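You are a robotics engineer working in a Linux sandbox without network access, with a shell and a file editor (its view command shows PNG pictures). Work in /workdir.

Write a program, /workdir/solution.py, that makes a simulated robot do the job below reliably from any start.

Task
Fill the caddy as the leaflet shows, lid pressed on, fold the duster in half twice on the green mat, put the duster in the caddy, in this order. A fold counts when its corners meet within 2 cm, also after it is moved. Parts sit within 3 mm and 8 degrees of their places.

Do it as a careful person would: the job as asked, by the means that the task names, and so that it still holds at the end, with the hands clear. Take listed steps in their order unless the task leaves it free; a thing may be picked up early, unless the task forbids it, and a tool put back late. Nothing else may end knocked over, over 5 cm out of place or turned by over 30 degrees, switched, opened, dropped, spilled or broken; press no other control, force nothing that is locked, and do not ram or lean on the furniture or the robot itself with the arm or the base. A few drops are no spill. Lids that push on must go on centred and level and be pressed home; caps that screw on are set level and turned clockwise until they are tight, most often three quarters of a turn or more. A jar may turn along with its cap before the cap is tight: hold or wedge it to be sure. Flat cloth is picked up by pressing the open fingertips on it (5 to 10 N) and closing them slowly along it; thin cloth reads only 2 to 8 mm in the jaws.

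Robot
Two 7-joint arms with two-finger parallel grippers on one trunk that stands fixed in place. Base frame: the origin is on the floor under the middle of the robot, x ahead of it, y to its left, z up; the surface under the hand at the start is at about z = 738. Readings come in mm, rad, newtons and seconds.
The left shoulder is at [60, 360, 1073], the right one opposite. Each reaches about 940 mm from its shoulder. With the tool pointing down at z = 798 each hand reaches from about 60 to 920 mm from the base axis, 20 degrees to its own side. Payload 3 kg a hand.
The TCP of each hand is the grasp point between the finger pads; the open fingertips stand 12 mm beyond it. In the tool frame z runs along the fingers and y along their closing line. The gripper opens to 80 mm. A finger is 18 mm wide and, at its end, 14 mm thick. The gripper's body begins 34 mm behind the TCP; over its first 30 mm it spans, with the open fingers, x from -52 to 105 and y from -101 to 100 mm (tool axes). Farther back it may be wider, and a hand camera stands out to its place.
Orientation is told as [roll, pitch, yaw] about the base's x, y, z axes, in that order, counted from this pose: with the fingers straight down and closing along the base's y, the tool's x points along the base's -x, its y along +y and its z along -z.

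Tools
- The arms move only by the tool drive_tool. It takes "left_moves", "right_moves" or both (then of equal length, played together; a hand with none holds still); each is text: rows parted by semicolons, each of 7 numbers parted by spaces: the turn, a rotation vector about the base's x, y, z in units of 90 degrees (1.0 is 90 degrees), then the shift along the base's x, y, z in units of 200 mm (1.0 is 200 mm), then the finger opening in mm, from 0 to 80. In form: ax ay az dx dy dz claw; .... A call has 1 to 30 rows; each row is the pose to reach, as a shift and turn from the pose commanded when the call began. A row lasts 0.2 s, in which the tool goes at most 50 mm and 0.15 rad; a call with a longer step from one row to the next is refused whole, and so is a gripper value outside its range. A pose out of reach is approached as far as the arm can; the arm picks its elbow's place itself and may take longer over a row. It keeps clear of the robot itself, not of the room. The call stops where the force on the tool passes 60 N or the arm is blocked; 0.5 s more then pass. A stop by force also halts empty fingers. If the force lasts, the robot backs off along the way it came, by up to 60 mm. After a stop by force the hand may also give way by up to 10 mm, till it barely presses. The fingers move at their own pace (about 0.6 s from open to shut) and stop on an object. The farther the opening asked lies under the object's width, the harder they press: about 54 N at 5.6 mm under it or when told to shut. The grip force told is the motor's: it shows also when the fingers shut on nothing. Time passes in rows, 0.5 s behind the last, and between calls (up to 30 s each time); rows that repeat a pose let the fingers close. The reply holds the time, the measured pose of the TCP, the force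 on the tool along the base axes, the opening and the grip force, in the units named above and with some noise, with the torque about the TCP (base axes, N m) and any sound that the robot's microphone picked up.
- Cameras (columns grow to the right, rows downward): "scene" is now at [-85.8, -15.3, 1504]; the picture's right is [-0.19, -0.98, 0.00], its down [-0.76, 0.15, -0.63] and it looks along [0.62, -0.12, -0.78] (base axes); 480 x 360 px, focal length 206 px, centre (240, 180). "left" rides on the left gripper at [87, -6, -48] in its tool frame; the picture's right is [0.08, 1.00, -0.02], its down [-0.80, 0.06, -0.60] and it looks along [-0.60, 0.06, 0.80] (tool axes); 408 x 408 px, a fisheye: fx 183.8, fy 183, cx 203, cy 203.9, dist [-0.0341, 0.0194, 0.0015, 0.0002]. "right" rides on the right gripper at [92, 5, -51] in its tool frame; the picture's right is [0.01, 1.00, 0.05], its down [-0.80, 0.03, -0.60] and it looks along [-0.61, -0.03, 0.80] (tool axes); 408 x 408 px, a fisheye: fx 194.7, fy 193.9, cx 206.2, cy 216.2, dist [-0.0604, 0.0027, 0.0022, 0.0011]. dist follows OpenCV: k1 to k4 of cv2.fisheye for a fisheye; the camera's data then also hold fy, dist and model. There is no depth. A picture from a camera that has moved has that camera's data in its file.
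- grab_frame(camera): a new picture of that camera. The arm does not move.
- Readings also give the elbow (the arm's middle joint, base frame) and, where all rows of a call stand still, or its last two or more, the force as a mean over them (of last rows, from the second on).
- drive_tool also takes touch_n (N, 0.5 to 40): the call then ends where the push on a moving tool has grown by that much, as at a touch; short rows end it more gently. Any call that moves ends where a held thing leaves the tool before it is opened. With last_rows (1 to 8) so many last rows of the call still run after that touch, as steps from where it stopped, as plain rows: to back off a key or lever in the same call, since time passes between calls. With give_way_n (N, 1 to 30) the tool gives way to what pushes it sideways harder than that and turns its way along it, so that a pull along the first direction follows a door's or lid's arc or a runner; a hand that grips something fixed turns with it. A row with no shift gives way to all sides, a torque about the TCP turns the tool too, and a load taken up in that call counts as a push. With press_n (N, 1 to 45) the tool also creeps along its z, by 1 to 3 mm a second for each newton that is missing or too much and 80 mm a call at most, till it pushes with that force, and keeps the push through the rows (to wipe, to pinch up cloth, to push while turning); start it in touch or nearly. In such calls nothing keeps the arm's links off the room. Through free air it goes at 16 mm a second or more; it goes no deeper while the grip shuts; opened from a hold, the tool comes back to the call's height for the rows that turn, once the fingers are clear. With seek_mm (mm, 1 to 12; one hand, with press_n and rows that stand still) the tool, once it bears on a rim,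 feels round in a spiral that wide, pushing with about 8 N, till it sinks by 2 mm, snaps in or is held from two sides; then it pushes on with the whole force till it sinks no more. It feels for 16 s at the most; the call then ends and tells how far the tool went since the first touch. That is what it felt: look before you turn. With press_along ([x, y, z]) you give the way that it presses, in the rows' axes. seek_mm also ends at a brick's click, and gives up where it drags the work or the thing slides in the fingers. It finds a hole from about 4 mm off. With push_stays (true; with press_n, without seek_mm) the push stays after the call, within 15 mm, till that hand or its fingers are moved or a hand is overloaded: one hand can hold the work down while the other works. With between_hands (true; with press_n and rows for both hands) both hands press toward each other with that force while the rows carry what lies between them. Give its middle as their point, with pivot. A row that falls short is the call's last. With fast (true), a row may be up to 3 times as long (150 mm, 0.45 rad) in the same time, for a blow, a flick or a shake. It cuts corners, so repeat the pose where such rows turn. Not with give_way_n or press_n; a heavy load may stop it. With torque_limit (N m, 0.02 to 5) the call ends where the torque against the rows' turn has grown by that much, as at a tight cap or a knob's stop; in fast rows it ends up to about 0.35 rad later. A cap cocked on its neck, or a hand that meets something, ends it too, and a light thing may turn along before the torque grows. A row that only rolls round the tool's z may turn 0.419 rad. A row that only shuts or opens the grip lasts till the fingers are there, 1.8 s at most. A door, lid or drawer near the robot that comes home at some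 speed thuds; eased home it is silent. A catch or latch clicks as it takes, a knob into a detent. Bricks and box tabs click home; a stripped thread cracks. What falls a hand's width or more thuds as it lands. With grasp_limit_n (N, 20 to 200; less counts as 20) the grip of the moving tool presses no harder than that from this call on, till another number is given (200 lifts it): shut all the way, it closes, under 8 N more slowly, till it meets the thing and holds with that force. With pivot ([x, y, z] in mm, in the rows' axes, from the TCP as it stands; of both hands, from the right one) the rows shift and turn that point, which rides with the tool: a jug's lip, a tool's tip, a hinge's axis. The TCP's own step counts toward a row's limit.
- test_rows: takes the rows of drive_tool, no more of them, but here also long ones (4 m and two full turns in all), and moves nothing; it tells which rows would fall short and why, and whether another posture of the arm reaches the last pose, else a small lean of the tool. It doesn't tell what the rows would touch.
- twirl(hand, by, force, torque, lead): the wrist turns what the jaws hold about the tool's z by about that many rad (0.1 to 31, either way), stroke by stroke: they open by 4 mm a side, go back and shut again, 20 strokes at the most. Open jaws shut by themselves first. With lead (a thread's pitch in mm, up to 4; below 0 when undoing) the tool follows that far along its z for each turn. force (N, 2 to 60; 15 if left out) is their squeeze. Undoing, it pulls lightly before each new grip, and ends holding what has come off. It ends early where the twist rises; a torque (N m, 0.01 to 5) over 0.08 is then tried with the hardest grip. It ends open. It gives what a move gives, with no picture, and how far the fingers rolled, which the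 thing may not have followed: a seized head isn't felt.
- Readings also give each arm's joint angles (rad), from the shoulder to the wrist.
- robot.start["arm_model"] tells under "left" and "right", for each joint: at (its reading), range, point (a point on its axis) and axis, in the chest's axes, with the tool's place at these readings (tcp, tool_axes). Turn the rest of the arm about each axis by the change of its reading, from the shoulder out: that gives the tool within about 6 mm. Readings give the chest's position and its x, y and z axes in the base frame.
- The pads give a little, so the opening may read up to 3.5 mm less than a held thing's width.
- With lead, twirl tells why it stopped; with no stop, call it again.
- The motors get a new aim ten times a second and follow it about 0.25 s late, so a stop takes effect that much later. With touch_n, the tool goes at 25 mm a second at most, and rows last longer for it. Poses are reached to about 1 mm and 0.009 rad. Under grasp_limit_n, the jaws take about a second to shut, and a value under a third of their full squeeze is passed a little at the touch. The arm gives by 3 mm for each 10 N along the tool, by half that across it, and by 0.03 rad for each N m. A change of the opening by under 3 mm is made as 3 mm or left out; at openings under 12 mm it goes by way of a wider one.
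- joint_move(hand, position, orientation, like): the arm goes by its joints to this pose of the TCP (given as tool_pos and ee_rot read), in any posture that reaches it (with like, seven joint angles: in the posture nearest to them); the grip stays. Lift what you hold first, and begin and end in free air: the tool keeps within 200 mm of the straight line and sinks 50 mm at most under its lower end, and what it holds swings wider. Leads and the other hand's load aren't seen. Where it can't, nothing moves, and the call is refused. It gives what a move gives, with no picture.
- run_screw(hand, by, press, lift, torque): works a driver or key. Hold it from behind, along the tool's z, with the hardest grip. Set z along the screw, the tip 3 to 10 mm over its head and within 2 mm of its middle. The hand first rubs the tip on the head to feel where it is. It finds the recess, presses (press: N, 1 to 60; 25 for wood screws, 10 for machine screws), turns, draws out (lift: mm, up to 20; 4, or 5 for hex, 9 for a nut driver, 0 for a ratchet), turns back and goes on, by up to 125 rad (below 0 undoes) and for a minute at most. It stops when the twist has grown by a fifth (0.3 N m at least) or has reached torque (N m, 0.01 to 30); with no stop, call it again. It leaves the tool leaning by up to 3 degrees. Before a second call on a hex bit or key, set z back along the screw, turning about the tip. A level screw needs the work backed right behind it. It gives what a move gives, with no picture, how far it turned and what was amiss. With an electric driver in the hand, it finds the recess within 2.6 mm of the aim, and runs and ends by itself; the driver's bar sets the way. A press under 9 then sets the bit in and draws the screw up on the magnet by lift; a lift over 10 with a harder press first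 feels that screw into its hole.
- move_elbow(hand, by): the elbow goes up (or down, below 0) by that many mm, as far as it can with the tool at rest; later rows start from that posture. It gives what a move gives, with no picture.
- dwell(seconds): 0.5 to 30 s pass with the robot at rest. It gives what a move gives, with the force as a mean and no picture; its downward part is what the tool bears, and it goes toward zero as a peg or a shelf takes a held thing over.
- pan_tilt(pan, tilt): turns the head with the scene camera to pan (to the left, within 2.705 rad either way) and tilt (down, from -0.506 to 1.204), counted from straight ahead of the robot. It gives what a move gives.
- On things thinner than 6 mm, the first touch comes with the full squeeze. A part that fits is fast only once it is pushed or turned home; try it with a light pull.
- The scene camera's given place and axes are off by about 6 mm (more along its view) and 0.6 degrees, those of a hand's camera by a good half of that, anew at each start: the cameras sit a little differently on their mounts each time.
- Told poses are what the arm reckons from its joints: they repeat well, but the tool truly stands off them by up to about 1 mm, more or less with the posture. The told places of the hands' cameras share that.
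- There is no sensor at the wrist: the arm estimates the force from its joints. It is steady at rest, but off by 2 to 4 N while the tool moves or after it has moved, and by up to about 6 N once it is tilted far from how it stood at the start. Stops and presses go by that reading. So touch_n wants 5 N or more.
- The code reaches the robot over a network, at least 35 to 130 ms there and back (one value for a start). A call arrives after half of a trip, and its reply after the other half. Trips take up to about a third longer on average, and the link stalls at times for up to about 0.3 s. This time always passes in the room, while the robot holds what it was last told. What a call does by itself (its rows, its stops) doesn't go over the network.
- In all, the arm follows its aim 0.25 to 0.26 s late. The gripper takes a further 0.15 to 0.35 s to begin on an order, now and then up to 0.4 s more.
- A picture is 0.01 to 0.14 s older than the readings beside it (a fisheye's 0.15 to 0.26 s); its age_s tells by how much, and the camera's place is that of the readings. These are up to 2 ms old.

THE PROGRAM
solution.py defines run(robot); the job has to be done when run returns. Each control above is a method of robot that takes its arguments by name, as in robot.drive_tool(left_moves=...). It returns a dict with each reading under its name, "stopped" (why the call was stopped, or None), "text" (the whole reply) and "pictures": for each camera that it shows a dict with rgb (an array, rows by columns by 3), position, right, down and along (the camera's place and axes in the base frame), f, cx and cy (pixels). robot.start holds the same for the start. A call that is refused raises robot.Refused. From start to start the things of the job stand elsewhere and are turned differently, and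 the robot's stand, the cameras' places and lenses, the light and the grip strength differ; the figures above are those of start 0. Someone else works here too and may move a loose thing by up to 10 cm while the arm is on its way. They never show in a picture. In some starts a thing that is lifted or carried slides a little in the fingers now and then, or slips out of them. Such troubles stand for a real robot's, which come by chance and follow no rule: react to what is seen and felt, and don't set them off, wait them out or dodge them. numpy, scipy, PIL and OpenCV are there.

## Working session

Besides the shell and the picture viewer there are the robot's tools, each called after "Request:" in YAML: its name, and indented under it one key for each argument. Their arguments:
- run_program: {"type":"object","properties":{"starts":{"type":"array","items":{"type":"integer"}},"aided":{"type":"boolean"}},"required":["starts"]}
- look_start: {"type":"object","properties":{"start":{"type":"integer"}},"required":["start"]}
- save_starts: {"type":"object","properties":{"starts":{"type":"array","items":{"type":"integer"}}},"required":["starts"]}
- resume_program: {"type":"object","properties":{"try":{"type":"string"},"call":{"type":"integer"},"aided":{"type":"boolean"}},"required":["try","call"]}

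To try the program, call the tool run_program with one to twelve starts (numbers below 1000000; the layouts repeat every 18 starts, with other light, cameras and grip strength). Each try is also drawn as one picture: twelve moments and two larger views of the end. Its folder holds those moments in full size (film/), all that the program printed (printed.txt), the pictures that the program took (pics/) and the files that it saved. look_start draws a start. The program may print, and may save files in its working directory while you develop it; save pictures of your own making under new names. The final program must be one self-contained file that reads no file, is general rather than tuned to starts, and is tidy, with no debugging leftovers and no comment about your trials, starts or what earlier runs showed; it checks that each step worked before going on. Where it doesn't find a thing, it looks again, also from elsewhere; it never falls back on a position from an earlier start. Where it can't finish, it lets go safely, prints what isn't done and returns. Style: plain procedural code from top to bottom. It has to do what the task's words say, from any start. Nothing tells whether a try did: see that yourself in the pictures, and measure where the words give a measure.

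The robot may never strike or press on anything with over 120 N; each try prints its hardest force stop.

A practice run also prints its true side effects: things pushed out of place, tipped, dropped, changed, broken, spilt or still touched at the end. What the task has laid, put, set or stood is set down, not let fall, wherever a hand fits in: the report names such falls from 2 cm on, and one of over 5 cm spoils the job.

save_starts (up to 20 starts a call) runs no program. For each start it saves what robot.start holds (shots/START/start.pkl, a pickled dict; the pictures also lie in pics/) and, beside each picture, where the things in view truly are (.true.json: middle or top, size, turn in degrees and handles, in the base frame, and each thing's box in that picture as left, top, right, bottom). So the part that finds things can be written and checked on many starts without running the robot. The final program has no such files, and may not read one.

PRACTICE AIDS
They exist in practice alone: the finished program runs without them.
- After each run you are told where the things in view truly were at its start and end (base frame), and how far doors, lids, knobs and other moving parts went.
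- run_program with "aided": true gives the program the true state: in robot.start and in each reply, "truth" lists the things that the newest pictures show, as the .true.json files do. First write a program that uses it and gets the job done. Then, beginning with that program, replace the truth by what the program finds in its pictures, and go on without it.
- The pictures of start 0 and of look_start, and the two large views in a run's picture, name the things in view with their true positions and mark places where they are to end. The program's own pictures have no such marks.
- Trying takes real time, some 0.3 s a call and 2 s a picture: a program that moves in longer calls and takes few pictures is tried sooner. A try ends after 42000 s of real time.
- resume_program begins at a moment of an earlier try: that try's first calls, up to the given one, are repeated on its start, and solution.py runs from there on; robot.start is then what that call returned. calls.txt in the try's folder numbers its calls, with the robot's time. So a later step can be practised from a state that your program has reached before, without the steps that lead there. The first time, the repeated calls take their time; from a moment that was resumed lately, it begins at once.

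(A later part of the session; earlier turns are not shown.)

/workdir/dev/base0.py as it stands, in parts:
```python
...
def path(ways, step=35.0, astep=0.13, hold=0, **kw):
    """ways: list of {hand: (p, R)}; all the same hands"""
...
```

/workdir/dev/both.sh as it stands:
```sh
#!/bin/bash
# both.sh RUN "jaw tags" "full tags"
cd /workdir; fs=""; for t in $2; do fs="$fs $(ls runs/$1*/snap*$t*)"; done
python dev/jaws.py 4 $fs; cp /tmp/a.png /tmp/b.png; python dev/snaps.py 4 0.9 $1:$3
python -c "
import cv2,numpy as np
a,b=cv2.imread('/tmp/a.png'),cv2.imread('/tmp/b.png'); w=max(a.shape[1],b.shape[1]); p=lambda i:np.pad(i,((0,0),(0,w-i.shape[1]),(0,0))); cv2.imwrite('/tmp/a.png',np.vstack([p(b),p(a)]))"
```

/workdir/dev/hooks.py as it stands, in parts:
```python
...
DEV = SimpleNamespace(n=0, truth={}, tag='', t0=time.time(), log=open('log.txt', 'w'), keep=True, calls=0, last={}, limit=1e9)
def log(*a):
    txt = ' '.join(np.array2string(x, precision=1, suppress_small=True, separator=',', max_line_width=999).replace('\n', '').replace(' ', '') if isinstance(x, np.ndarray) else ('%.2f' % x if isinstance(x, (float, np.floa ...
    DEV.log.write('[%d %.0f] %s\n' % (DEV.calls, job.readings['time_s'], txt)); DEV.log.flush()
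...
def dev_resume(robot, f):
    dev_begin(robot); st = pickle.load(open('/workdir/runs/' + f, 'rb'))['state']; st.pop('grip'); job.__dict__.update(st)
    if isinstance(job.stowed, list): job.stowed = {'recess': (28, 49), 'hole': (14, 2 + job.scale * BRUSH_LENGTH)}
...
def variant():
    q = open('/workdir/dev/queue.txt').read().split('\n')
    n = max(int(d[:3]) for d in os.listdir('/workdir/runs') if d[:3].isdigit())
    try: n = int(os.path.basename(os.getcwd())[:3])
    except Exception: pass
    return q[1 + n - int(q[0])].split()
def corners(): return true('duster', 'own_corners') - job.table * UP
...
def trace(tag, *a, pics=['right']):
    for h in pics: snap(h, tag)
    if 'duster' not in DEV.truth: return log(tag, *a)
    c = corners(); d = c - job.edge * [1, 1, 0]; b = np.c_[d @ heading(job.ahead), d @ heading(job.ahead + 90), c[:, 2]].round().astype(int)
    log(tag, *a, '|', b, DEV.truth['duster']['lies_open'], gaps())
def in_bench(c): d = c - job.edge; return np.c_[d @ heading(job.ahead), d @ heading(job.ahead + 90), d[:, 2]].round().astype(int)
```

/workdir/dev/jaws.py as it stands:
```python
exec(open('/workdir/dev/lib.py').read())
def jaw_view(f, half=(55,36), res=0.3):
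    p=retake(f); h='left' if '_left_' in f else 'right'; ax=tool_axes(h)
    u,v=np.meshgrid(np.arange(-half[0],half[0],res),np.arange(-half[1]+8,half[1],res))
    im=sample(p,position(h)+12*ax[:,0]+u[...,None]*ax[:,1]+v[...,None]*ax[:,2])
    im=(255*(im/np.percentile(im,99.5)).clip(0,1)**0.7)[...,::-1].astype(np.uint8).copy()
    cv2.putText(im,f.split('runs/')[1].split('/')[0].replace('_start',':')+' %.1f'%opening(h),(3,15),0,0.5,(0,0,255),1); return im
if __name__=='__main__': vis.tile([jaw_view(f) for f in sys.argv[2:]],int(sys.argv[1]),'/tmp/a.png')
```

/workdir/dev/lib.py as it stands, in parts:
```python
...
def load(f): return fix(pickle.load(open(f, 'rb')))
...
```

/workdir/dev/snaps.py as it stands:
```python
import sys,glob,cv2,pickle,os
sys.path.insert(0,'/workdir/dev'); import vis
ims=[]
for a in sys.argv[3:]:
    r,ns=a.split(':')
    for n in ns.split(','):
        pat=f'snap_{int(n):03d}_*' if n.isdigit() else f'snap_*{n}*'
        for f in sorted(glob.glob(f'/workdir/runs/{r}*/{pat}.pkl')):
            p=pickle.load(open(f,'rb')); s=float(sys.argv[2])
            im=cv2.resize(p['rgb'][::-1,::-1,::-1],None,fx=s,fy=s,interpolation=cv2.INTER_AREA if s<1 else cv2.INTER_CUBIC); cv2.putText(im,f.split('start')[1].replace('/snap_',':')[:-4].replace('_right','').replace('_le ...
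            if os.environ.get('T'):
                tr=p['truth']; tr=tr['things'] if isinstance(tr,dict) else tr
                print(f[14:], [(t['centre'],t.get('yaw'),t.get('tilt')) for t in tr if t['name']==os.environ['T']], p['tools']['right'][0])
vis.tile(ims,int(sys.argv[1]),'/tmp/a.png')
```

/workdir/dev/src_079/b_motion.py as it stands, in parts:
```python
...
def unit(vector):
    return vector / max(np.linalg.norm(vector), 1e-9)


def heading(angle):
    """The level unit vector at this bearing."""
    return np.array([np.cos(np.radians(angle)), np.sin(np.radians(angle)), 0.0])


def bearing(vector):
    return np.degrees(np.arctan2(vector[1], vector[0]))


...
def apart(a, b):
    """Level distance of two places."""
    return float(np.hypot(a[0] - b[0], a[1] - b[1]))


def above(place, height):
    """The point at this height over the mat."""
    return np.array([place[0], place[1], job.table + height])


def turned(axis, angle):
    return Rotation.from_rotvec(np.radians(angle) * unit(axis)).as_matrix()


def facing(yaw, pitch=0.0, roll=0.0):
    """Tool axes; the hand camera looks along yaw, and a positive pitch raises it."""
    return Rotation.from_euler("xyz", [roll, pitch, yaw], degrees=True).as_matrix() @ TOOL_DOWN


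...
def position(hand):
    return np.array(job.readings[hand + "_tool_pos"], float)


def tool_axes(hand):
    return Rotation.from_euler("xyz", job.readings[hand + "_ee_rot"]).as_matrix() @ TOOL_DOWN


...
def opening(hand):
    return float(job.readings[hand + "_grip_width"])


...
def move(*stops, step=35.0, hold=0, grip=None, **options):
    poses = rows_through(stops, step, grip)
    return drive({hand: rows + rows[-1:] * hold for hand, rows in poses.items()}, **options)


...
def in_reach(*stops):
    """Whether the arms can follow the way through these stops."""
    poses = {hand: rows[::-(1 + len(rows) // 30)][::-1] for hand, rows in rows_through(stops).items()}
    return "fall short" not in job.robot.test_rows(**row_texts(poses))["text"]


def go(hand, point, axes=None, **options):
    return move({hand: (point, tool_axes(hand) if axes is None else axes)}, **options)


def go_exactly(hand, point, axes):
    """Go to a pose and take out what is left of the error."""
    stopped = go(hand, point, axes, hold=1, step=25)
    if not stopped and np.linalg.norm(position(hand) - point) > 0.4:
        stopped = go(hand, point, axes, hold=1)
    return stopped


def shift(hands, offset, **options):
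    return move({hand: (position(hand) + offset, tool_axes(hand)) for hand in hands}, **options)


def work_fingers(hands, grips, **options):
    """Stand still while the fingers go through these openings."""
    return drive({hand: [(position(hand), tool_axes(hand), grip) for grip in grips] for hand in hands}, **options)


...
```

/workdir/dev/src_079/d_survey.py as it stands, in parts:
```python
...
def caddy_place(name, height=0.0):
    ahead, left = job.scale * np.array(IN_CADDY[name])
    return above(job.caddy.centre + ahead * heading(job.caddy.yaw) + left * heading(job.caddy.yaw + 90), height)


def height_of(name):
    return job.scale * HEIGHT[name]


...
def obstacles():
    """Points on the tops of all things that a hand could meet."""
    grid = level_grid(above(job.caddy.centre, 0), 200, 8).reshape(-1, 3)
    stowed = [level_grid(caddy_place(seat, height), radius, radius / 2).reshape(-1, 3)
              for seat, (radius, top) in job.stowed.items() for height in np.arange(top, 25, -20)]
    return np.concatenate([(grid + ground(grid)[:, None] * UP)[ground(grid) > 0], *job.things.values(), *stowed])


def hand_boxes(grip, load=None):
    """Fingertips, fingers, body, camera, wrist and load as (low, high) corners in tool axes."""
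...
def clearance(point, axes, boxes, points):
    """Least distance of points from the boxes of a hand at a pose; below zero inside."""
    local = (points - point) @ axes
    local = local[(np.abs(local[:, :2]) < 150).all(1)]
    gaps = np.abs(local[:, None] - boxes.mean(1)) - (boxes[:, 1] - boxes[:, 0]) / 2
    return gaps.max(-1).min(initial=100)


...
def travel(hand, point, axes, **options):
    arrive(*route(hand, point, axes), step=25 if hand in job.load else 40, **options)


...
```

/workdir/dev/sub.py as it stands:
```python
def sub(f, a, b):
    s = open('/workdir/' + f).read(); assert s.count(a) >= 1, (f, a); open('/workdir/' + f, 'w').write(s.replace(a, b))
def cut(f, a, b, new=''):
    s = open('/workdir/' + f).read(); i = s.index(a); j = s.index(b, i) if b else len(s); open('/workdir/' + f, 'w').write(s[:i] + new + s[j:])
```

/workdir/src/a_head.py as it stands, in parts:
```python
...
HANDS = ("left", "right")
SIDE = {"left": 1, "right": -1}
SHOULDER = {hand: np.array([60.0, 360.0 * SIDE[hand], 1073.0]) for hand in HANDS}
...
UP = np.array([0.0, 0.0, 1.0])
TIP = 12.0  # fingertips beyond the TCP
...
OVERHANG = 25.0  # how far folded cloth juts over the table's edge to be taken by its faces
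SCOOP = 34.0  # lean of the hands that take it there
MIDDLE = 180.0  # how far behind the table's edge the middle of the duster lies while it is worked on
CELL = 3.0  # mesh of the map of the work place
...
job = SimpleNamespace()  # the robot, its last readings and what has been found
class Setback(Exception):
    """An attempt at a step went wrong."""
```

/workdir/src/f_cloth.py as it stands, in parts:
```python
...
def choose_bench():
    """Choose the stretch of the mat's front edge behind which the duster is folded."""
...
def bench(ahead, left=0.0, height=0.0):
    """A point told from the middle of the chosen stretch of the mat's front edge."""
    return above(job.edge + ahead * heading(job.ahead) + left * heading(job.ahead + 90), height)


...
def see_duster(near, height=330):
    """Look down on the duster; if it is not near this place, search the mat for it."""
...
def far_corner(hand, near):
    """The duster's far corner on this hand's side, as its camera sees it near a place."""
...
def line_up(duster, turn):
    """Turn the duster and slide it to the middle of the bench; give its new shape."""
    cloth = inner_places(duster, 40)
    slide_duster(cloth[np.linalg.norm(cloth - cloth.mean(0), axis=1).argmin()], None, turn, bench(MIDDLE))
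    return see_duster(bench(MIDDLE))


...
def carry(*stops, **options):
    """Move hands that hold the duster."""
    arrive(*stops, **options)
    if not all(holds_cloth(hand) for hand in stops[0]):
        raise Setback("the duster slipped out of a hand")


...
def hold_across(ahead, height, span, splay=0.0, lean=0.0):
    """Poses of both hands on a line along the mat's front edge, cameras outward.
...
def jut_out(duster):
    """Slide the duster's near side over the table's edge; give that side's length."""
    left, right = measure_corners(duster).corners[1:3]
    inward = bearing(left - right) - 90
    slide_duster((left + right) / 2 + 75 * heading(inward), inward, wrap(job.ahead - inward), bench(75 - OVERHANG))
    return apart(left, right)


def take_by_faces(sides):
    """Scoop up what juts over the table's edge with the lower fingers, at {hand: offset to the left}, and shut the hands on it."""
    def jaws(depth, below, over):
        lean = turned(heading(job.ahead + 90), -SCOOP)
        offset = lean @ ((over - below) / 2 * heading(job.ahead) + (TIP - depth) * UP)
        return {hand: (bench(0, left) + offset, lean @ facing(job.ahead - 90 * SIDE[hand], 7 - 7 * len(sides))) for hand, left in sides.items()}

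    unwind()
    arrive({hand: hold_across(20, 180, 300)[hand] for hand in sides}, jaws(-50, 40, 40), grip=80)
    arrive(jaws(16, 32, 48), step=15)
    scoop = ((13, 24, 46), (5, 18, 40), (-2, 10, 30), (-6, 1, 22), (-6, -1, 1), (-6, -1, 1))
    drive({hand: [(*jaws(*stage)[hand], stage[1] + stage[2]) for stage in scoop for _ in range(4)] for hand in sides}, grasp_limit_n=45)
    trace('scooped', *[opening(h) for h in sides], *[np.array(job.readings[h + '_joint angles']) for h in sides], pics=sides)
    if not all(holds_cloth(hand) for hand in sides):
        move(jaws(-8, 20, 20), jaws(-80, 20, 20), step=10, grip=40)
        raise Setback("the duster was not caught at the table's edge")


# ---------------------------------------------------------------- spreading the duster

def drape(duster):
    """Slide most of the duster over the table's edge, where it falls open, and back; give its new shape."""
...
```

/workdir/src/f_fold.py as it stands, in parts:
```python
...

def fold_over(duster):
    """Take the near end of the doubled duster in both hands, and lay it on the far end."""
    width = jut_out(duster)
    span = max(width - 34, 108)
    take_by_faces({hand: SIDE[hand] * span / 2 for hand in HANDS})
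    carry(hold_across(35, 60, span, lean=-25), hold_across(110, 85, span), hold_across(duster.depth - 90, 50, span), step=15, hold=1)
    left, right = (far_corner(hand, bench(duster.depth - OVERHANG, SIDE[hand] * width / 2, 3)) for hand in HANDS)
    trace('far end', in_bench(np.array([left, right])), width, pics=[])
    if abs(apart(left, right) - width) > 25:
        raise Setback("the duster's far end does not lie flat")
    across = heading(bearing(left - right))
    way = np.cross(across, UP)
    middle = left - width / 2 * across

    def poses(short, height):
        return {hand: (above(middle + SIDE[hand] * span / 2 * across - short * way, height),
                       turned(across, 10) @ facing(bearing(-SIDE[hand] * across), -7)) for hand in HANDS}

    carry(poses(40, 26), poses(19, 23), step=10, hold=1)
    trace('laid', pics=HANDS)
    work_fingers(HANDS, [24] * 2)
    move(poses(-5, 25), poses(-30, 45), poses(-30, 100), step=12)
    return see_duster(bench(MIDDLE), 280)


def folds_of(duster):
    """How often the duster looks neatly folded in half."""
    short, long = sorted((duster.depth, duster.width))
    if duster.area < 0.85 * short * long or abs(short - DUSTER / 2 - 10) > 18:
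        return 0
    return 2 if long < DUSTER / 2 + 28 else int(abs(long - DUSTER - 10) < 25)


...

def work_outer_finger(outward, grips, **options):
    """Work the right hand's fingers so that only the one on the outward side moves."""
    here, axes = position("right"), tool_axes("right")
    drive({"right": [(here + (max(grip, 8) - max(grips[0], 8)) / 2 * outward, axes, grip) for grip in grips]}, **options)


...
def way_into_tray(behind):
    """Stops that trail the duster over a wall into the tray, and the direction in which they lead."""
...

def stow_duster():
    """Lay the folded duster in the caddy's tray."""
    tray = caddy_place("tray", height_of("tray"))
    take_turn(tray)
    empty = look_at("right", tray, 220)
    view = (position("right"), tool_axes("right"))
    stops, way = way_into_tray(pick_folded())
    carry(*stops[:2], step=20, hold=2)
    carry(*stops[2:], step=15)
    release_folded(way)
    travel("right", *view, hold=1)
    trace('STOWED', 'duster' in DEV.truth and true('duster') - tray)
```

View /tmp/a.png

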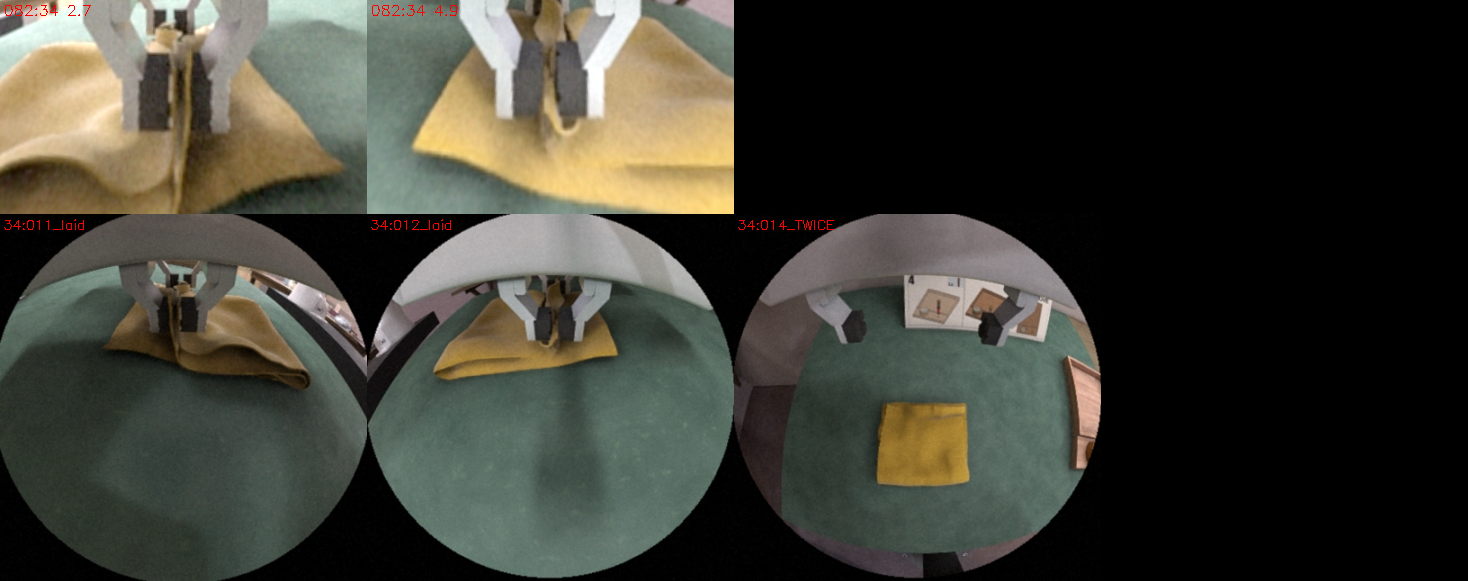

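```bash
cd /workdir && cat > dev/kin.py <<'E'
import pickle,glob,numpy as np
from scipy.spatial.transform import Rotation as R
from scipy.optimize import least_squares
exec(open('/workdir/src/a_head.py').read()+open('/workdir/src/b_motion.py').read())
M=pickle.load(open(sorted(glob.glob('/workdir/shots/*/start.pkl'))[0],'rb'))['arm_model']
E
python - <<'E'
exec(open('/workdir/dev/kin.py').read())
m=M['left']; print(m.keys() if isinstance(m,dict) else type(m)); print(str(m)[:1300])
E
```

```text
dict_keys(['at', 'range', 'point', 'axis', 'slides', 'tcp', 'tool_axes'])
{'at': [0.08657, -0.0562, 0.04782, 2.19964, 0.00332, 0.99815, 0.13299], 'range': [[-2.86234, 2.86234], [-1.72788, 1.72788], [-2.86234, 2.86234], [0.10472, 3.03687], [-2.86234, 2.86234], [-0.57596, 3.12414], [-3.64774, 2.07694]], 'point': [[60.0, 360.0, 0.0], [60.0, 360.0, 0.0], [42.3, 361.5, 315.5], [123.9, 350.5, 320.1], [488.1, 301.6, 181.4], [488.1, 301.6, 181.4], [575.4, 290.0, 74.4]], 'axis': [[0.0, 0.0, -1.0], [0.0865, 0.9962, 0.0], [0.0559, -0.0049, -0.9984], [0.134, 0.991, 0.0027], [-0.8331, 0.1112, 0.5419], [0.1322, 0.9912, -0.0001], [0.0, 0.0001, 1.0]], 'slides': [False, False, False, False, False, False, False], 'tcp': [575.4, 290.0, -25.6], 'tool_axes': [[-1.0, -0.0004, 0.0], [-0.0004, 1.0, -0.0001], [0.0, -0.0001, -1.0]]}
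```

```bash
cd /workdir && cat >> dev/kin.py <<'E'
def fk(hand,q):
    m=M[hand]; p=np.array(m['tcp']); A=np.array(m['tool_axes']).T; el=np.array(m['point'][3])
    for i in range(6,-1,-1):
        r=R.from_rotvec(np.array(m['axis'][i])*(q[i]-m['at'][i])).as_matrix(); o=np.array(m['point'][i])
        p=o+r@(p-o); A=r@A
        if i<3: el=o+r@(el-o)
    return p+[0,0,1073],A,el+[0,0,1073]
def ik(hand,p,A,j3=0,q0=None):
    def res(q):
        P,B,_=fk(hand,q); return np.r_[(P-p)/100,R.from_matrix(B@A.T).as_rotvec(),q[2]-j3]
    s=least_squares(res,q0 if q0 is not None else [0.6*SIDE[hand],-0.2,0,2.6,0,0.6,0]); return s.x
E
python - <<'E'
exec(open('/workdir/dev/kin.py').read())
np.set_printoptions(precision=1,suppress=True,linewidth=200)
for e,a in (((370,67),-7),((300,54),-13),((362,11),35),((455,117),-11),((336,-29),9)):
  for hand in HANDS:
    out=[];q=None
    for lean in (0,10,20,28,34):
        L=turned(heading(a+90),-lean); A=L@facing(a-90*SIDE[hand],-7); p=np.r_[e,750]+55*SIDE[hand]*heading(a+90)
        q=ik(hand,p,A,0,q); out.append(q[[1,3,4,5]])
    print(e,a,hand,*out)
E
```

```text
(370, 67) -7 left [ 0.4  2.7 -0.8 -0.1] [ 0.4  2.8 -0.1 -0.3] [ 0.5  2.8  0.2 -0.5] [ 0.6  2.8  0.3 -0.8] [ 0.7  2.8  0.3 -0.9]
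(370, 67) -7 right [-3.5  4.7  0.1  1.8] [-3.4  4.7 -0.1  1.7] [-3.4  4.7 -0.3  1.5] [-3.3  4.7 -0.4  1.5] [-3.3  4.7 -0.5  1.4]
(300, 54) -13 left [ 0.4  2.7 -1.  -0.1] [ 0.4  2.9 -0.  -0.4] [ 0.5  2.9  0.2 -0.6] [ 0.6  2.9  0.3 -0.9] [ 0.7  2.9  0.4 -1. ]
(300, 54) -13 right [-3.3  4.6  0.   1.8] [-3.3  4.6 -0.1  1.7] [-3.2  4.6 -0.3  1.6] [-3.2  4.6 -0.5  1.6] [-3.2  4.6 -0.6  1.6]
(362, 11) 35 left [ 0.4  2.7 -0.2 -0.1] [ 0.6  2.2  2.4 -0.3] [ 0.6  2.3  2.  -0.4] [ 0.7  2.3  1.9 -0.5] [ 0.8  2.3  1.9 -0.6]
(362, 11) 35 right [0.5 2.4 0.5 0.2] [0.5 2.4 1.3 0.1] [0.6 2.2 2.3 0. ] [0.5 2.3 2.9 0.1] [0.5 2.3 3.  0.3]
(455, 117) -11 left [0.5 2.5 0.6 0.2] [0.5 2.4 1.4 0. ] [0.5 2.2 2.7 0. ] [0.5 2.3 3.1 0.2] [0.5 2.4 3.2 0.3]
(455, 117) -11 right [0.6 2.2 0.2 0.3] [ 0.6  2.2 -0.5  0.1] [ 0.6  2.1 -1.2  0.2] [ 0.6  2.1 -1.5  0.3] [ 0.6  2.1 -1.6  0.4]
(336, -29) 9 left [ 0.5  2.6 -0.6 -0.1] [ 0.5  2.5 -1.6  0.1] [ 0.5  2.4 -1.9  0.2] [ 0.4  2.5 -1.9  0.4] [ 0.4  2.5 -2.   0.5]
(336, -29) 9 right [0.4 2.6 1.1 0.1] [ 0.5  2.4  2.1 -0.1] [0.4 2.4 3.7 0.1] [0.4 2.5 3.7 0.3] [0.4 2.6 3.7 0.4]
```

```bash
cd /workdir && python - <<'E'
import sys; sys.path.insert(0,'dev')
from sub import *
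sub('src/a_head.py','SCOOP = 34.0  # lean of the hands that take it there\n','SCOOP = 29.0  # lean of the hands that take it there\nFLAP = 36.0  # how far ahead of the TCP the edge that was held so comes to lie\n')
sub('src/f_cloth.py','jaws(16, 32, 48)','jaws(15, 31, 49)')
sub('src/f_cloth.py','((13, 24, 46), (5, 18, 40), (-2, 10, 30), (-6, 1, 22),','((12, 24, 47), (4, 19, 40), (-3, 11, 30), (-6, 1, 22),')
sub('src/f_cloth.py','''

# ---------------------------------------------------------------- spreading the duster''','''

def lay_flap(hands, way):
    """Open the fingers on an edge that they hold upright, and tip it over this way as they leave."""
    work_fingers(hands, [22] * 2)
    move(*({hand: (position(hand) + ahead * way + rise * UP, tool_axes(hand)) for hand in hands}
           for ahead, rise in ((20, 2), (40, 22), (40, 90))), step=12)


# ---------------------------------------------------------------- spreading the duster''')
cut('src/f_fold.py','def fold_over(','def folds_of(','''def fold_over(duster):
    """Take the near end of the doubled duster in both hands, and lay it on the far end."""
    width = jut_out(duster)
    span, far = max(width - 34, 108), duster.depth - OVERHANG - 5
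    take_by_faces({hand: SIDE[hand] * span / 2 for hand in HANDS})
    carry(hold_across(40, 65, span, lean=-20), hold_across(far - 150, 140, span), hold_across(far - 90, 90, span), step=15, hold=1)
    left, right = bench(far, width / 2, 3), bench(far, -width / 2, 3)
    for height in (50, 28):
        left, right = far_corner("left", left), far_corner("right", right)
        trace('far end', in_bench(np.array([left, right])), width, pics=[])
        if abs(apart(left, right) - width) > 25:
            raise Setback("the duster's far end does not lie flat")
        across = unit(left - right)
        way = np.cross(across, UP)
        middle = left - width / 2 * across - (FLAP + 0.8 * (height - 28)) * way
        carry({hand: (above(middle + SIDE[hand] * span / 2 * across, height), facing(bearing(-SIDE[hand] * across), -7))
               for hand in HANDS}, step=10, hold=1)
    trace('laid', pics=HANDS)
    lay_flap(HANDS, way)
    return see_duster(bench(MIDDLE), 280)


''')
cut('src/f_fold.py','def work_outer_finger','def stow_duster','''def way_into_tray():
    """Stops that lay the hanging duster down in the tray, and the direction in which they lead."""
    tray, boxes, points = caddy_place("tray", height_of("tray")), hand_boxes(22), obstacles()
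    for lean in (0, 8, 16, 24):
        for turn in (-90, 180, 90):
            way = heading(job.caddy.yaw + turn)
            axes = turned(np.cross(tray - SHOULDER["right"], UP), lean) @ facing(bearing(way) + 90)
            stops = [{"right": (tray + ahead * way + rise * UP, axes)}
                     for ahead, rise in ((-72, 290), (-72, 132), (-30, 98), (76 - FLAP, 28), (116 - FLAP, 50))]
            if min(clearance(*stop["right"], boxes, points) for stop in stops) > 3 and in_reach(*stops):
                log('way', lean, turn)
                return stops[:-1], way
    raise Setback("the tray is out of reach")


''')
cut('src/f_fold.py','    stops, way = way_into_tray(pick','    travel("right", *view','''    duster = see_duster(bench(MIDDLE), 280)
    for turn in DEV.turns:
        duster = line_up(duster, turn)
    jut_out(duster)
    trace('jut')
    take_by_faces({"right": DEV.aside})
    carry({"right": hold_across(50, 75, 0, lean=-20)["right"]}, {"right": (bench(130, 0, 170), facing(job.ahead + 90))}, step=15)
    trace('lifted', opening("right"))
    stops, way = way_into_tray()
    carry({"right": (above(position("right"), 290), tool_axes("right"))}, stops[0], step=20, hold=4)
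    carry(*stops[1:], step=12)
    trace('laid')
    lay_flap(["right"], way)
''')
E
cat > dev/x_try.py <<'E'
def run(robot):
    import glob
    s = os.getcwd().split('start')[-1]
    dev_resume(robot, sorted(glob.glob(f'/workdir/runs/*_start{s}/snap*filled.pkl'))[-1][14:]); DEV.limit = job.readings['time_s'] + 500
    choose_bench(); DEV.short = 1
    duster = fold_over(see_duster(bench(MIDDLE)))
    trace('TWICE', duster.depth, duster.width, duster.area / duster.depth / duster.width)
    DEV.turns, DEV.aside = [-180], 0
    stow_duster()
E
dev/build.sh dev/x_try.py
```

```text
(no output)
```

Request:
resume_program:
  try: "077_start34"
  call: 373
  aided: true

```text
start 34: the program ran to its end; ended at 809 s after 101 calls; force stops 0; side effects: none; picture: runs/083_start34/film.png
truly, at the start (base frame, mm): wax tin middle [648.0, -63.0, 757.0], turned 142.0 degrees; wax brush middle [678.0, 169.0, 746.0], turned 164.0 degrees; tin lid middle [698.0, 20.0, 742.0], turned 146.0 degrees; duster middle [543.0, 117.0, 754.0], its own corners [[642.0, 167.0, 738.0], [638.0, 95.0, 751.0], [471.0, 103.0, 737.0], [520.0, 213.0, 737.0]], 24% lying open; green mat top [698.0, -147.0, 736.0], turned -97.0 degrees; caddy top [574.0, -455.0, 742.0], turned -106.0 degrees; caddy middle [538.0, -444.0, 752.0], turned -106.0 degrees; waxing caddy leaflet middle [910.0, -160.0, 861.0], turned -97.0 degrees
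truly, at the end (base frame, mm): wax tin middle [463.0, -365.0, 769.0], turned 136.0 degrees; wax brush middle [427.0, -463.0, 803.0], turned -179.0 degrees; tin lid middle [463.0, -365.0, 789.0], turned 145.0 degrees; duster middle [581.0, -452.0, 748.0], its own corners [[500.0, -489.0, 754.0], [509.0, -489.0, 754.0], [494.0, -501.0, 743.0], [495.0, -508.0, 747.0]], 26% lying open; green mat top [698.0, -147.0, 736.0], turned -97.0 degrees; caddy top [589.0, -461.0, 742.0], turned -110.0 degrees; caddy middle [553.0, -448.0, 752.0], turned -110.0 degrees; ladder rung middle [495.0, -675.0, 835.0], turned -85.0 degrees; ladder rung middle [439.0, -681.0, 835.0], turned -85.0 degrees; rung stand middle [439.0, -681.0, 750.0], turned 5.0 degrees; waxing caddy leaflet middle [910.0, -160.0, 861.0], turned -97.0 degrees
```

```bash
cd /workdir && cut -c1-220 runs/083_start34/log.txt; dev/both.sh 083 "scooped lifted" lifted,right_laid,STOWED
```

```text
[3 635] edge [6.7,6.5,-1.2]
[29 678] scooped 3.40 5.20 [2.4,-0.8,-2.1,2.7,-2.4,0.8,0.7] [-1.3,-0.8,2.4,2.6,0.,-0.2,-0.2] | [[259,67,1],[260,58,1],[-8,70,18],[-11,67,25]] 0.46 [9,8,269,270,267,272]
[32 683] far end [[257,71,3],[266,-74,3]] 146.31 | [[259,69,1],[259,60,1],[182,72,88],[183,69,95]] 0.27 [9,8,117,121,116,121]
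[35 685] far end [[258,71,3],[273,-71,3]] 146.31 | [[258,71,1],[260,62,1],[203,65,50],[204,62,57]] 0.25 [9,8,75,78,74,79]
[38 687] laid | [[252,75,1],[254,67,1],[222,64,29],[222,62,35]] 0.25 [8,6,43,47,42,47]
[40 692] wound left [2.6,-1.,-2.,1.8,-1.,0.9,-0.6]
[43 701] unwound left [0.1,-0.,0.,2.,-0.,1.2,0.1]
[43 701] wound right [-2.3,0.7,2.3,2.4,-0.5,1.3,0.3]
[46 709] unwound right [0.,-0.,0.1,2.,0.,1.2,0.1]
[51 714] TWICE 151.27 157.62 0.94 | [[253,75,1],[255,67,1],[243,69,11],[256,71,4]] 0.25 [8,16,16,6,16,5]
[86 771] jut | [[-20,-73,-14],[-20,-65,-17],[-16,-71,9],[-27,-69,-7]] 0.26 [9,19,27,10,23,13]
[90 783] scooped 4.50 [1.,0.6,-0.,2.2,-1.3,0.4,0.8] | [[-26,-69,12],[-25,-61,10],[-15,-71,19],[-30,-66,16]] 0.24 [8,16,16,7,13,9]
[92 787] lifted 4.10 | [[101,-66,165],[103,-60,166],[134,-74,164],[119,-72,177]] 0.07 [7,20,34,22,34,23]
[93 787] way 0 -90
[97 802] laid | [[204,-514,36],[216,-513,37],[201,-536,32],[206,-533,43]] 0.22 [12,12,28,20,23,23]
[101 808] STOWED [-6.,-2.9,6.] | [[201,-534,18],[210,-533,18],[196,-547,7],[198,-554,11]] 0.26 [9,8,22,21,17,25]
```

View /tmp/a.png

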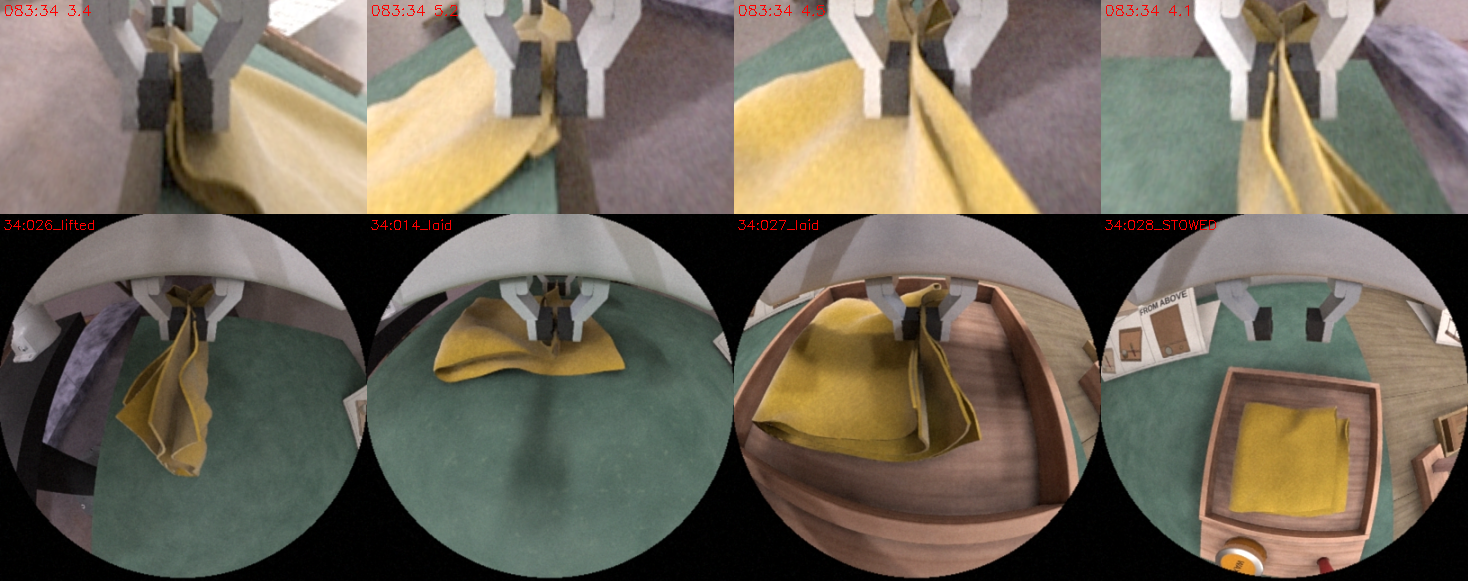

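```bash
cd /workdir; sed -n '420,428p' runs/083_start34/calls.txt | cut -c1-80; python - <<'E'
import sys; sys.path.insert(0,'dev')
from sub import *
cut('src/f_fold.py','            axes = turned(np.cross(tray','            if min(clearance','''            axes = turned(np.cross(tray - SHOULDER["right"], UP), lean) @ facing(bearing(way) - 90)
            stops = [{"right": (tray + ahead * way + rise * UP, turned(np.cross(UP, way), tip) @ axes)}
                     for ahead, rise, tip in ((-72, 290, 0), (-72, 132, 0), (-30, 98, DEV.tip / 2), (76 - FLAP, 28, DEV.tip), (116 - FLAP, 50, DEV.tip))]
''')
E
cat > dev/x_try.py <<'E'
def run(robot):
    dev_resume(robot, '083_start34/' + [f for f in os.listdir('/workdir/runs/083_start34') if 'TWICE' in f][0]); DEV.limit = job.readings['time_s'] + 500
    v = variant(); log('variant', *v); DEV.short = 1
    DEV.turns, DEV.aside, DEV.tip = [float(v[0])] * (v[0] != '0'), float(v[1]), float(v[2])
    stow_duster()
E
printf '84\n-180 -15 0\n-180 -15 18\n0 0 0\n' > dev/queue.txt; dev/build.sh dev/x_try.py
```

```text
420 710.2 s drive_tool
421 710.4 s test_rows
422 714.0 s drive_tool
423 714.2 s grab_frame
424 714.5 s grab_frame
425 715.3 s drive_tool
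426 715.5 s test_rows
427 719.6 s drive_tool
428 719.7 s grab_frame
```

Request:
resume_program:
  try: "083_start34"
  call: 424
  aided: true

```text
start 34: the program ran to its end; ended at 812 s after 50 calls; force stops 0; side effects: none; picture: runs/084_start34/film.png
truly, at the start (base frame, mm): wax tin middle [648.0, -63.0, 757.0], turned 142.0 degrees; wax brush middle [678.0, 169.0, 746.0], turned 164.0 degrees; tin lid middle [698.0, 20.0, 742.0], turned 146.0 degrees; duster middle [543.0, 117.0, 754.0], its own corners [[642.0, 167.0, 738.0], [638.0, 95.0, 751.0], [471.0, 103.0, 737.0], [520.0, 213.0, 737.0]], 24% lying open; green mat top [698.0, -147.0, 736.0], turned -97.0 degrees; caddy top [574.0, -455.0, 742.0], turned -106.0 degrees; caddy middle [538.0, -444.0, 752.0], turned -106.0 degrees; waxing caddy leaflet middle [910.0, -160.0, 861.0], turned -97.0 degrees
truly, at the end (base frame, mm): wax tin middle [463.0, -365.0, 769.0], turned 136.0 degrees; wax brush middle [427.0, -463.0, 803.0], turned -179.0 degrees; tin lid middle [463.0, -365.0, 789.0], turned 145.0 degrees; duster middle [578.0, -457.0, 748.0], its own corners [[619.0, -546.0, 743.0], [604.0, -541.0, 744.0], [624.0, -530.0, 759.0], [615.0, -545.0, 751.0]], 25% lying open; green mat top [698.0, -147.0, 736.0], turned -97.0 degrees; caddy top [589.0, -461.0, 742.0], turned -110.0 degrees; caddy middle [553.0, -448.0, 752.0], turned -110.0 degrees; ladder rung middle [495.0, -675.0, 835.0], turned -85.0 degrees; ladder rung middle [439.0, -681.0, 835.0], turned -85.0 degrees; rung stand middle [439.0, -681.0, 750.0], turned 5.0 degrees; waxing caddy leaflet middle [910.0, -160.0, 861.0], turned -97.0 degrees
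```

Request:
resume_program:
  try: "083_start34"
  call: 424
  aided: true

```text
start 34: the program ran to its end; ended at 809 s after 50 calls; force stops 0; side effects: none; picture: runs/085_start34/film.png
truly, at the start (base frame, mm): wax tin middle [648.0, -63.0, 757.0], turned 142.0 degrees; wax brush middle [678.0, 169.0, 746.0], turned 164.0 degrees; tin lid middle [698.0, 20.0, 742.0], turned 146.0 degrees; duster middle [543.0, 117.0, 754.0], its own corners [[642.0, 167.0, 738.0], [638.0, 95.0, 751.0], [471.0, 103.0, 737.0], [520.0, 213.0, 737.0]], 24% lying open; green mat top [698.0, -147.0, 736.0], turned -97.0 degrees; caddy top [574.0, -455.0, 742.0], turned -106.0 degrees; caddy middle [538.0, -444.0, 752.0], turned -106.0 degrees; waxing caddy leaflet middle [910.0, -160.0, 861.0], turned -97.0 degrees
truly, at the end (base frame, mm): wax tin middle [463.0, -365.0, 769.0], turned 137.0 degrees; wax brush middle [427.0, -463.0, 803.0], turned -178.0 degrees; tin lid middle [463.0, -365.0, 789.0], turned 146.0 degrees; duster middle [597.0, -449.0, 748.0], its own corners [[566.0, -367.0, 745.0], [564.0, -371.0, 743.0], [547.0, -373.0, 756.0], [556.0, -363.0, 743.0]], 25% lying open; green mat top [698.0, -147.0, 736.0], turned -97.0 degrees; caddy top [589.0, -460.0, 742.0], turned -110.0 degrees; caddy middle [554.0, -447.0, 752.0], turned -110.0 degrees; ladder rung middle [495.0, -675.0, 835.0], turned -85.0 degrees; ladder rung middle [439.0, -681.0, 835.0], turned -85.0 degrees; rung stand middle [439.0, -681.0, 750.0], turned 5.0 degrees; waxing caddy leaflet middle [910.0, -160.0, 861.0], turned -97.0 degrees
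```

Request:
resume_program:
  try: "083_start34"
  call: 424
  aided: true

```text
start 34: the program ran to its end; ended at 789 s after 41 calls; force stops 0; side effects: none; picture: runs/086_start34/film.png
truly, at the start (base frame, mm): wax tin middle [648.0, -63.0, 757.0], turned 142.0 degrees; wax brush middle [678.0, 169.0, 746.0], turned 164.0 degrees; tin lid middle [698.0, 20.0, 742.0], turned 146.0 degrees; duster middle [543.0, 117.0, 754.0], its own corners [[642.0, 167.0, 738.0], [638.0, 95.0, 751.0], [471.0, 103.0, 737.0], [520.0, 213.0, 737.0]], 24% lying open; green mat top [698.0, -147.0, 736.0], turned -97.0 degrees; caddy top [574.0, -455.0, 742.0], turned -106.0 degrees; caddy middle [538.0, -444.0, 752.0], turned -106.0 degrees; waxing caddy leaflet middle [910.0, -160.0, 861.0], turned -97.0 degrees
truly, at the end (base frame, mm): wax tin middle [463.0, -365.0, 769.0], turned 136.0 degrees; wax brush middle [427.0, -463.0, 803.0], turned -179.0 degrees; tin lid middle [463.0, -365.0, 789.0], turned 145.0 degrees; duster middle [591.0, -455.0, 749.0], its own corners [[547.0, -368.0, 743.0], [548.0, -381.0, 743.0], [547.0, -370.0, 753.0], [558.0, -364.0, 744.0]], 25% lying open; green mat top [698.0, -147.0, 736.0], turned -97.0 degrees; caddy top [589.0, -461.0, 742.0], turned -110.0 degrees; caddy middle [553.0, -448.0, 752.0], turned -110.0 degrees; ladder rung middle [495.0, -675.0, 835.0], turned -85.0 degrees; ladder rung middle [439.0, -681.0, 835.0], turned -85.0 degrees; rung stand middle [439.0, -681.0, 750.0], turned 5.0 degrees; waxing caddy leaflet middle [910.0, -160.0, 861.0], turned -97.0 degrees
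```

```bash
cd /workdir && for r in 084 085 086; do grep -v wound runs/${r}_start34/log.txt | cut -c1-200; done; python dev/snaps.py 4 0.9 084:laid,STOWED 085:laid,STOWED 086:scooped,lifted,laid,STOWED
```

```text
[0 714] variant -180 -15 0
[35 771] jut | [[-19,-74,-14],[-18,-66,-19],[-16,-73,9],[-27,-70,-8]] 0.26 [10,20,29,10,23,15]
[39 782] scooped 6.50 [1.,0.5,-0.,2.3,-1.4,0.4,0.8] | [[-32,-68,10],[-27,-52,19],[-9,-75,29],[-29,-69,27]] 0.24 [19,21,31,17,31,19]
[41 786] lifted 4.30 | [[110,-56,177],[112,-36,182],[160,-50,174],[127,-59,190]] 0.07 [21,37,50,22,50,29]
[42 786] way 0 -90
[46 801] laid | [[324,-554,44],[307,-547,45],[336,-517,44],[329,-541,55]] 0.21 [18,27,41,17,38,24]
[50 812] STOWED [-9.,-7.9,6.] | [[326,-575,7],[311,-572,8],[329,-558,23],[322,-575,15]] 0.25 [16,19,27,9,23,14]
[0 714] variant -180 -15 18
[35 771] jut | [[-20,-73,-14],[-18,-65,-20],[-17,-71,9],[-28,-68,-8]] 0.26 [10,20,30,11,23,16]
[39 783] scooped 4.30 [1.,0.5,-0.,2.3,-1.4,0.4,0.8] | [[-27,-52,-8],[-18,-47,-15],[-19,-72,25],[-37,-67,16]] 0.25 [13,21,47,30,39,42]
[41 787] lifted 4.00 | [[99,-30,156],[100,-29,147],[156,-51,180],[100,-51,176]] 0.09 [9,56,68,29,65,37]
[42 787] way 0 90
[46 803] laid | [[267,-417,15],[266,-420,7],[228,-429,42],[239,-408,37]] 0.23 [8,24,53,36,49,42]
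[50 809] STOWED [10.,0.1,6.] | [[250,-405,9],[249,-409,7],[232,-413,20],[240,-402,7]] 0.25 [5,19,21,11,23,11]
[0 714] variant 0 0 0
[26 748] jut | [[116,63,1],[116,54,1],[104,60,11],[119,58,4]] 0.25 [9,16,17,6,16,6]
[30 760] scooped 7.70 [0.8,0.6,0.2,2.2,-1.4,0.5,0.8] | [[117,64,1],[117,55,1],[103,61,11],[119,59,4]] 0.24 [9,17,18,6,17,5]
[32 764] lifted 7.60 | [[106,52,31],[106,52,33],[137,62,51],[123,54,32]] 0.08 [2,24,36,17,37,17]
[33 764] way 0 -90
[37 778] laid | [[231,-408,7],[234,-421,7],[232,-410,17],[242,-403,8]] 0.22 [13,15,15,12,10,20]
[41 789] STOWED [4.,-5.9,7.] | [[231,-408,7],[234,-421,7],[232,-410,17],[242,-403,8]] 0.25 [13,15,15,12,10,20]
```

View /tmp/a.png

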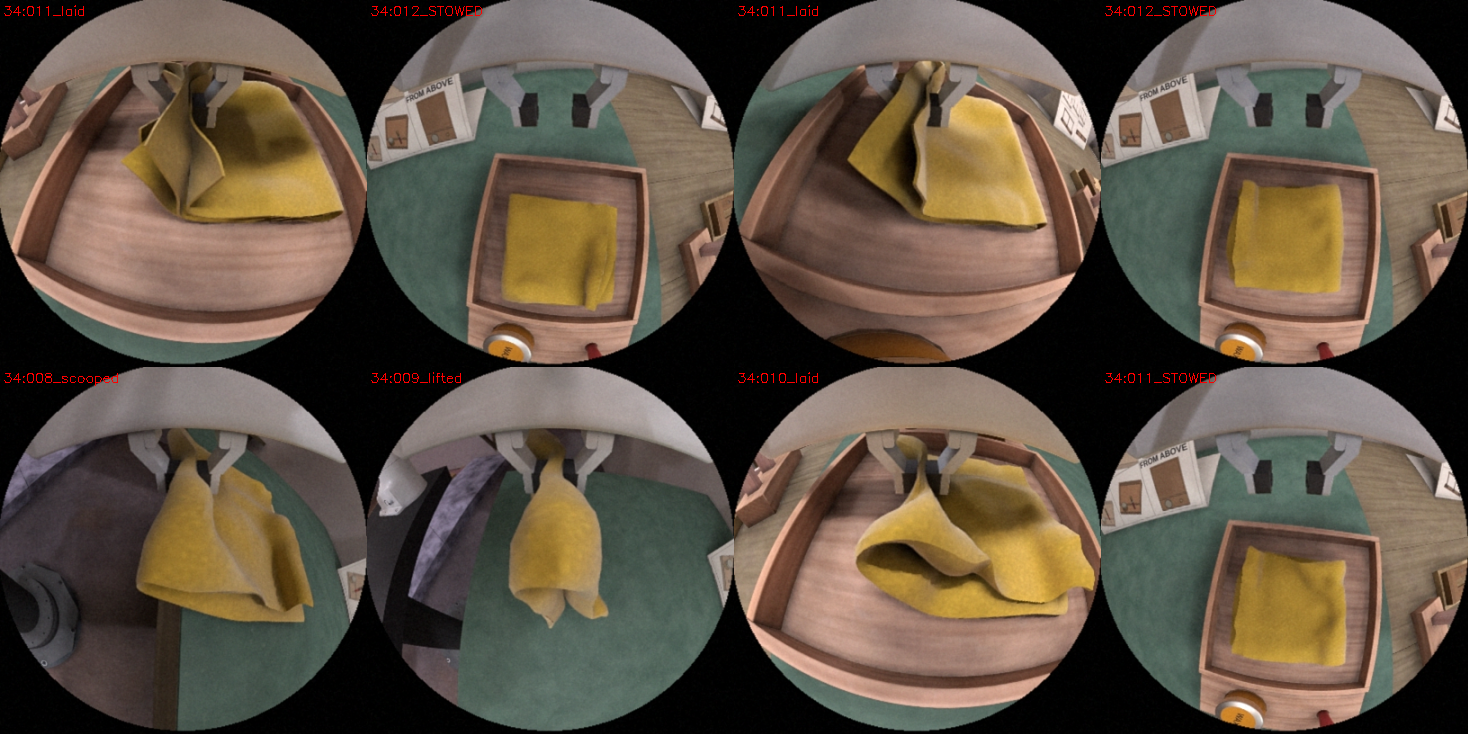

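```bash
cd /workdir && python - <<'E'
import sys; sys.path.insert(0,'dev')
from sub import *
cut('src/f_fold.py','            stops = [{"right": (tray + ahead','            if min(clearance','''            stops = [{"right": (above(tray + ahead * way, height), turned(np.cross(UP, way), tip * DEV.tip) @ axes)}
                     for ahead, height, tip in ((-135, 290, 0), (-135, 147, 0), (-70, 141, 0.5), (-25, 114, 1), (5, 72, 1), (76 - FLAP, 34, 1), (116 - FLAP, 56, 1))]
''')
sub('src/f_fold.py','''    for lean in (0, 8, 16, 24):
        for turn in (-90, 180, 90):
''','''    for lean in (0, 8, 16, 24):
        for turn, flip in ((-90, -90), (-90, 90), (180, -90), (90, -90)):
''')
sub('src/f_fold.py','facing(bearing(way) - 90)','facing(bearing(way) + flip)')
sub('src/f_fold.py',"log('way', lean, turn)","log('way', lean, turn, flip)")
sub('src/f_fold.py',"    carry(*stops[1:], step=12)\n","    carry(*stops[1:4], step=12); trace('mid')\n    carry(*stops[4:], step=12)\n")
E
cat > dev/x_try.py <<'E'
def squeegee(height, angle):
    duster = see_duster(bench(MIDDLE), 280)
    way = heading(duster.yaw + angle); end = duster.corners[0] - 22 * heading(duster.yaw + 90) * (angle == 0)
    travel('right', above(end - 95 * way, 50), facing(duster.yaw + angle), grip=14)
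    go_exactly('right', above(end - 95 * way, TIP + height), facing(duster.yaw + angle))
    go('right', above(end + 12 * way, TIP + height), step=8)
    shift(['right'], 70 * UP); see_duster(bench(MIDDLE), 200); trace('stroked', height, angle)
def run(robot):
    dev_resume(robot, '083_start34/' + [f for f in os.listdir('/workdir/runs/083_start34') if 'TWICE' in f][0]); DEV.limit = job.readings['time_s'] + 500
    v = variant(); log('variant', *v); DEV.short = 1
    DEV.turns, DEV.aside, DEV.tip = [], 0, float(v[0])
    if v[1] != '-':
        for h in (12, 10, 8): squeegee(h, float(v[1]))
    stow_duster()
E
printf '87\n0 -\n15 -\n15 0\n' > dev/queue.txt; dev/build.sh dev/x_try.py
```

```text
(no output)
```

Request:
resume_program:
  try: "083_start34"
  call: 424
  aided: true

```text
start 34: the program ran to its end; ended at 791 s after 43 calls; force stops 0; side effects: none; picture: runs/087_start34/film.png
truly, at the start (base frame, mm): wax tin middle [648.0, -63.0, 757.0], turned 142.0 degrees; wax brush middle [678.0, 169.0, 746.0], turned 164.0 degrees; tin lid middle [698.0, 20.0, 742.0], turned 146.0 degrees; duster middle [543.0, 117.0, 754.0], its own corners [[642.0, 167.0, 738.0], [638.0, 95.0, 751.0], [471.0, 103.0, 737.0], [520.0, 213.0, 737.0]], 24% lying open; green mat top [698.0, -147.0, 736.0], turned -97.0 degrees; caddy top [574.0, -455.0, 742.0], turned -106.0 degrees; caddy middle [538.0, -444.0, 752.0], turned -106.0 degrees; waxing caddy leaflet middle [910.0, -160.0, 861.0], turned -97.0 degrees
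truly, at the end (base frame, mm): wax tin middle [463.0, -365.0, 769.0], turned 136.0 degrees; wax brush middle [427.0, -463.0, 803.0], turned -179.0 degrees; tin lid middle [463.0, -365.0, 789.0], turned 145.0 degrees; duster middle [588.0, -449.0, 748.0], its own corners [[541.0, -361.0, 744.0], [547.0, -369.0, 743.0], [527.0, -379.0, 755.0], [541.0, -364.0, 747.0]], 26% lying open; green mat top [698.0, -147.0, 736.0], turned -97.0 degrees; caddy top [589.0, -461.0, 742.0], turned -110.0 degrees; caddy middle [553.0, -448.0, 752.0], turned -110.0 degrees; ladder rung middle [495.0, -675.0, 835.0], turned -85.0 degrees; ladder rung middle [439.0, -681.0, 835.0], turned -85.0 degrees; rung stand middle [439.0, -681.0, 750.0], turned 5.0 degrees; waxing caddy leaflet middle [910.0, -160.0, 861.0], turned -97.0 degrees
```

Request:
resume_program:
  try: "083_start34"
  call: 424
  aided: true

```text
start 34: the program crashed; ended at 764 s after 32 calls; force stops 0; side effects: duster is still touched; picture: runs/088_start34/film.png
truly, at the start (base frame, mm): wax tin middle [648.0, -63.0, 757.0], turned 142.0 degrees; wax brush middle [678.0, 169.0, 746.0], turned 164.0 degrees; tin lid middle [698.0, 20.0, 742.0], turned 146.0 degrees; duster middle [543.0, 117.0, 754.0], its own corners [[642.0, 167.0, 738.0], [638.0, 95.0, 751.0], [471.0, 103.0, 737.0], [520.0, 213.0, 737.0]], 24% lying open; green mat top [698.0, -147.0, 736.0], turned -97.0 degrees; caddy top [574.0, -455.0, 742.0], turned -106.0 degrees; caddy middle [538.0, -444.0, 752.0], turned -106.0 degrees; waxing caddy leaflet middle [910.0, -160.0, 861.0], turned -97.0 degrees
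truly, at the end (base frame, mm): wax tin middle [463.0, -365.0, 769.0], turned 136.0 degrees; wax brush middle [427.0, -463.0, 803.0], turned -179.0 degrees; tin lid middle [463.0, -365.0, 789.0], turned 145.0 degrees; duster middle [497.0, 48.0, 845.0], its own corners [[498.0, 102.0, 765.0], [498.0, 99.0, 767.0], [530.0, 107.0, 790.0], [515.0, 101.0, 769.0]], 7% lying open; green mat top [698.0, -147.0, 736.0], turned -97.0 degrees; caddy top [589.0, -461.0, 742.0], turned -110.0 degrees
Traceback (most recent call last):
  File "solution.py", line 1530, in run
    stow_duster()
    ~~~~~~~~~~~^^
  File "solution.py", line 1400, in stow_duster
    stops, way = way_into_tray()
                 ~~~~~~~~~~~~~^^
  File "solution.py", line 1383, in way_into_tray
    raise Setback("the tray is out of reach")
<run_path>.Setback: the tray is out of reach
```

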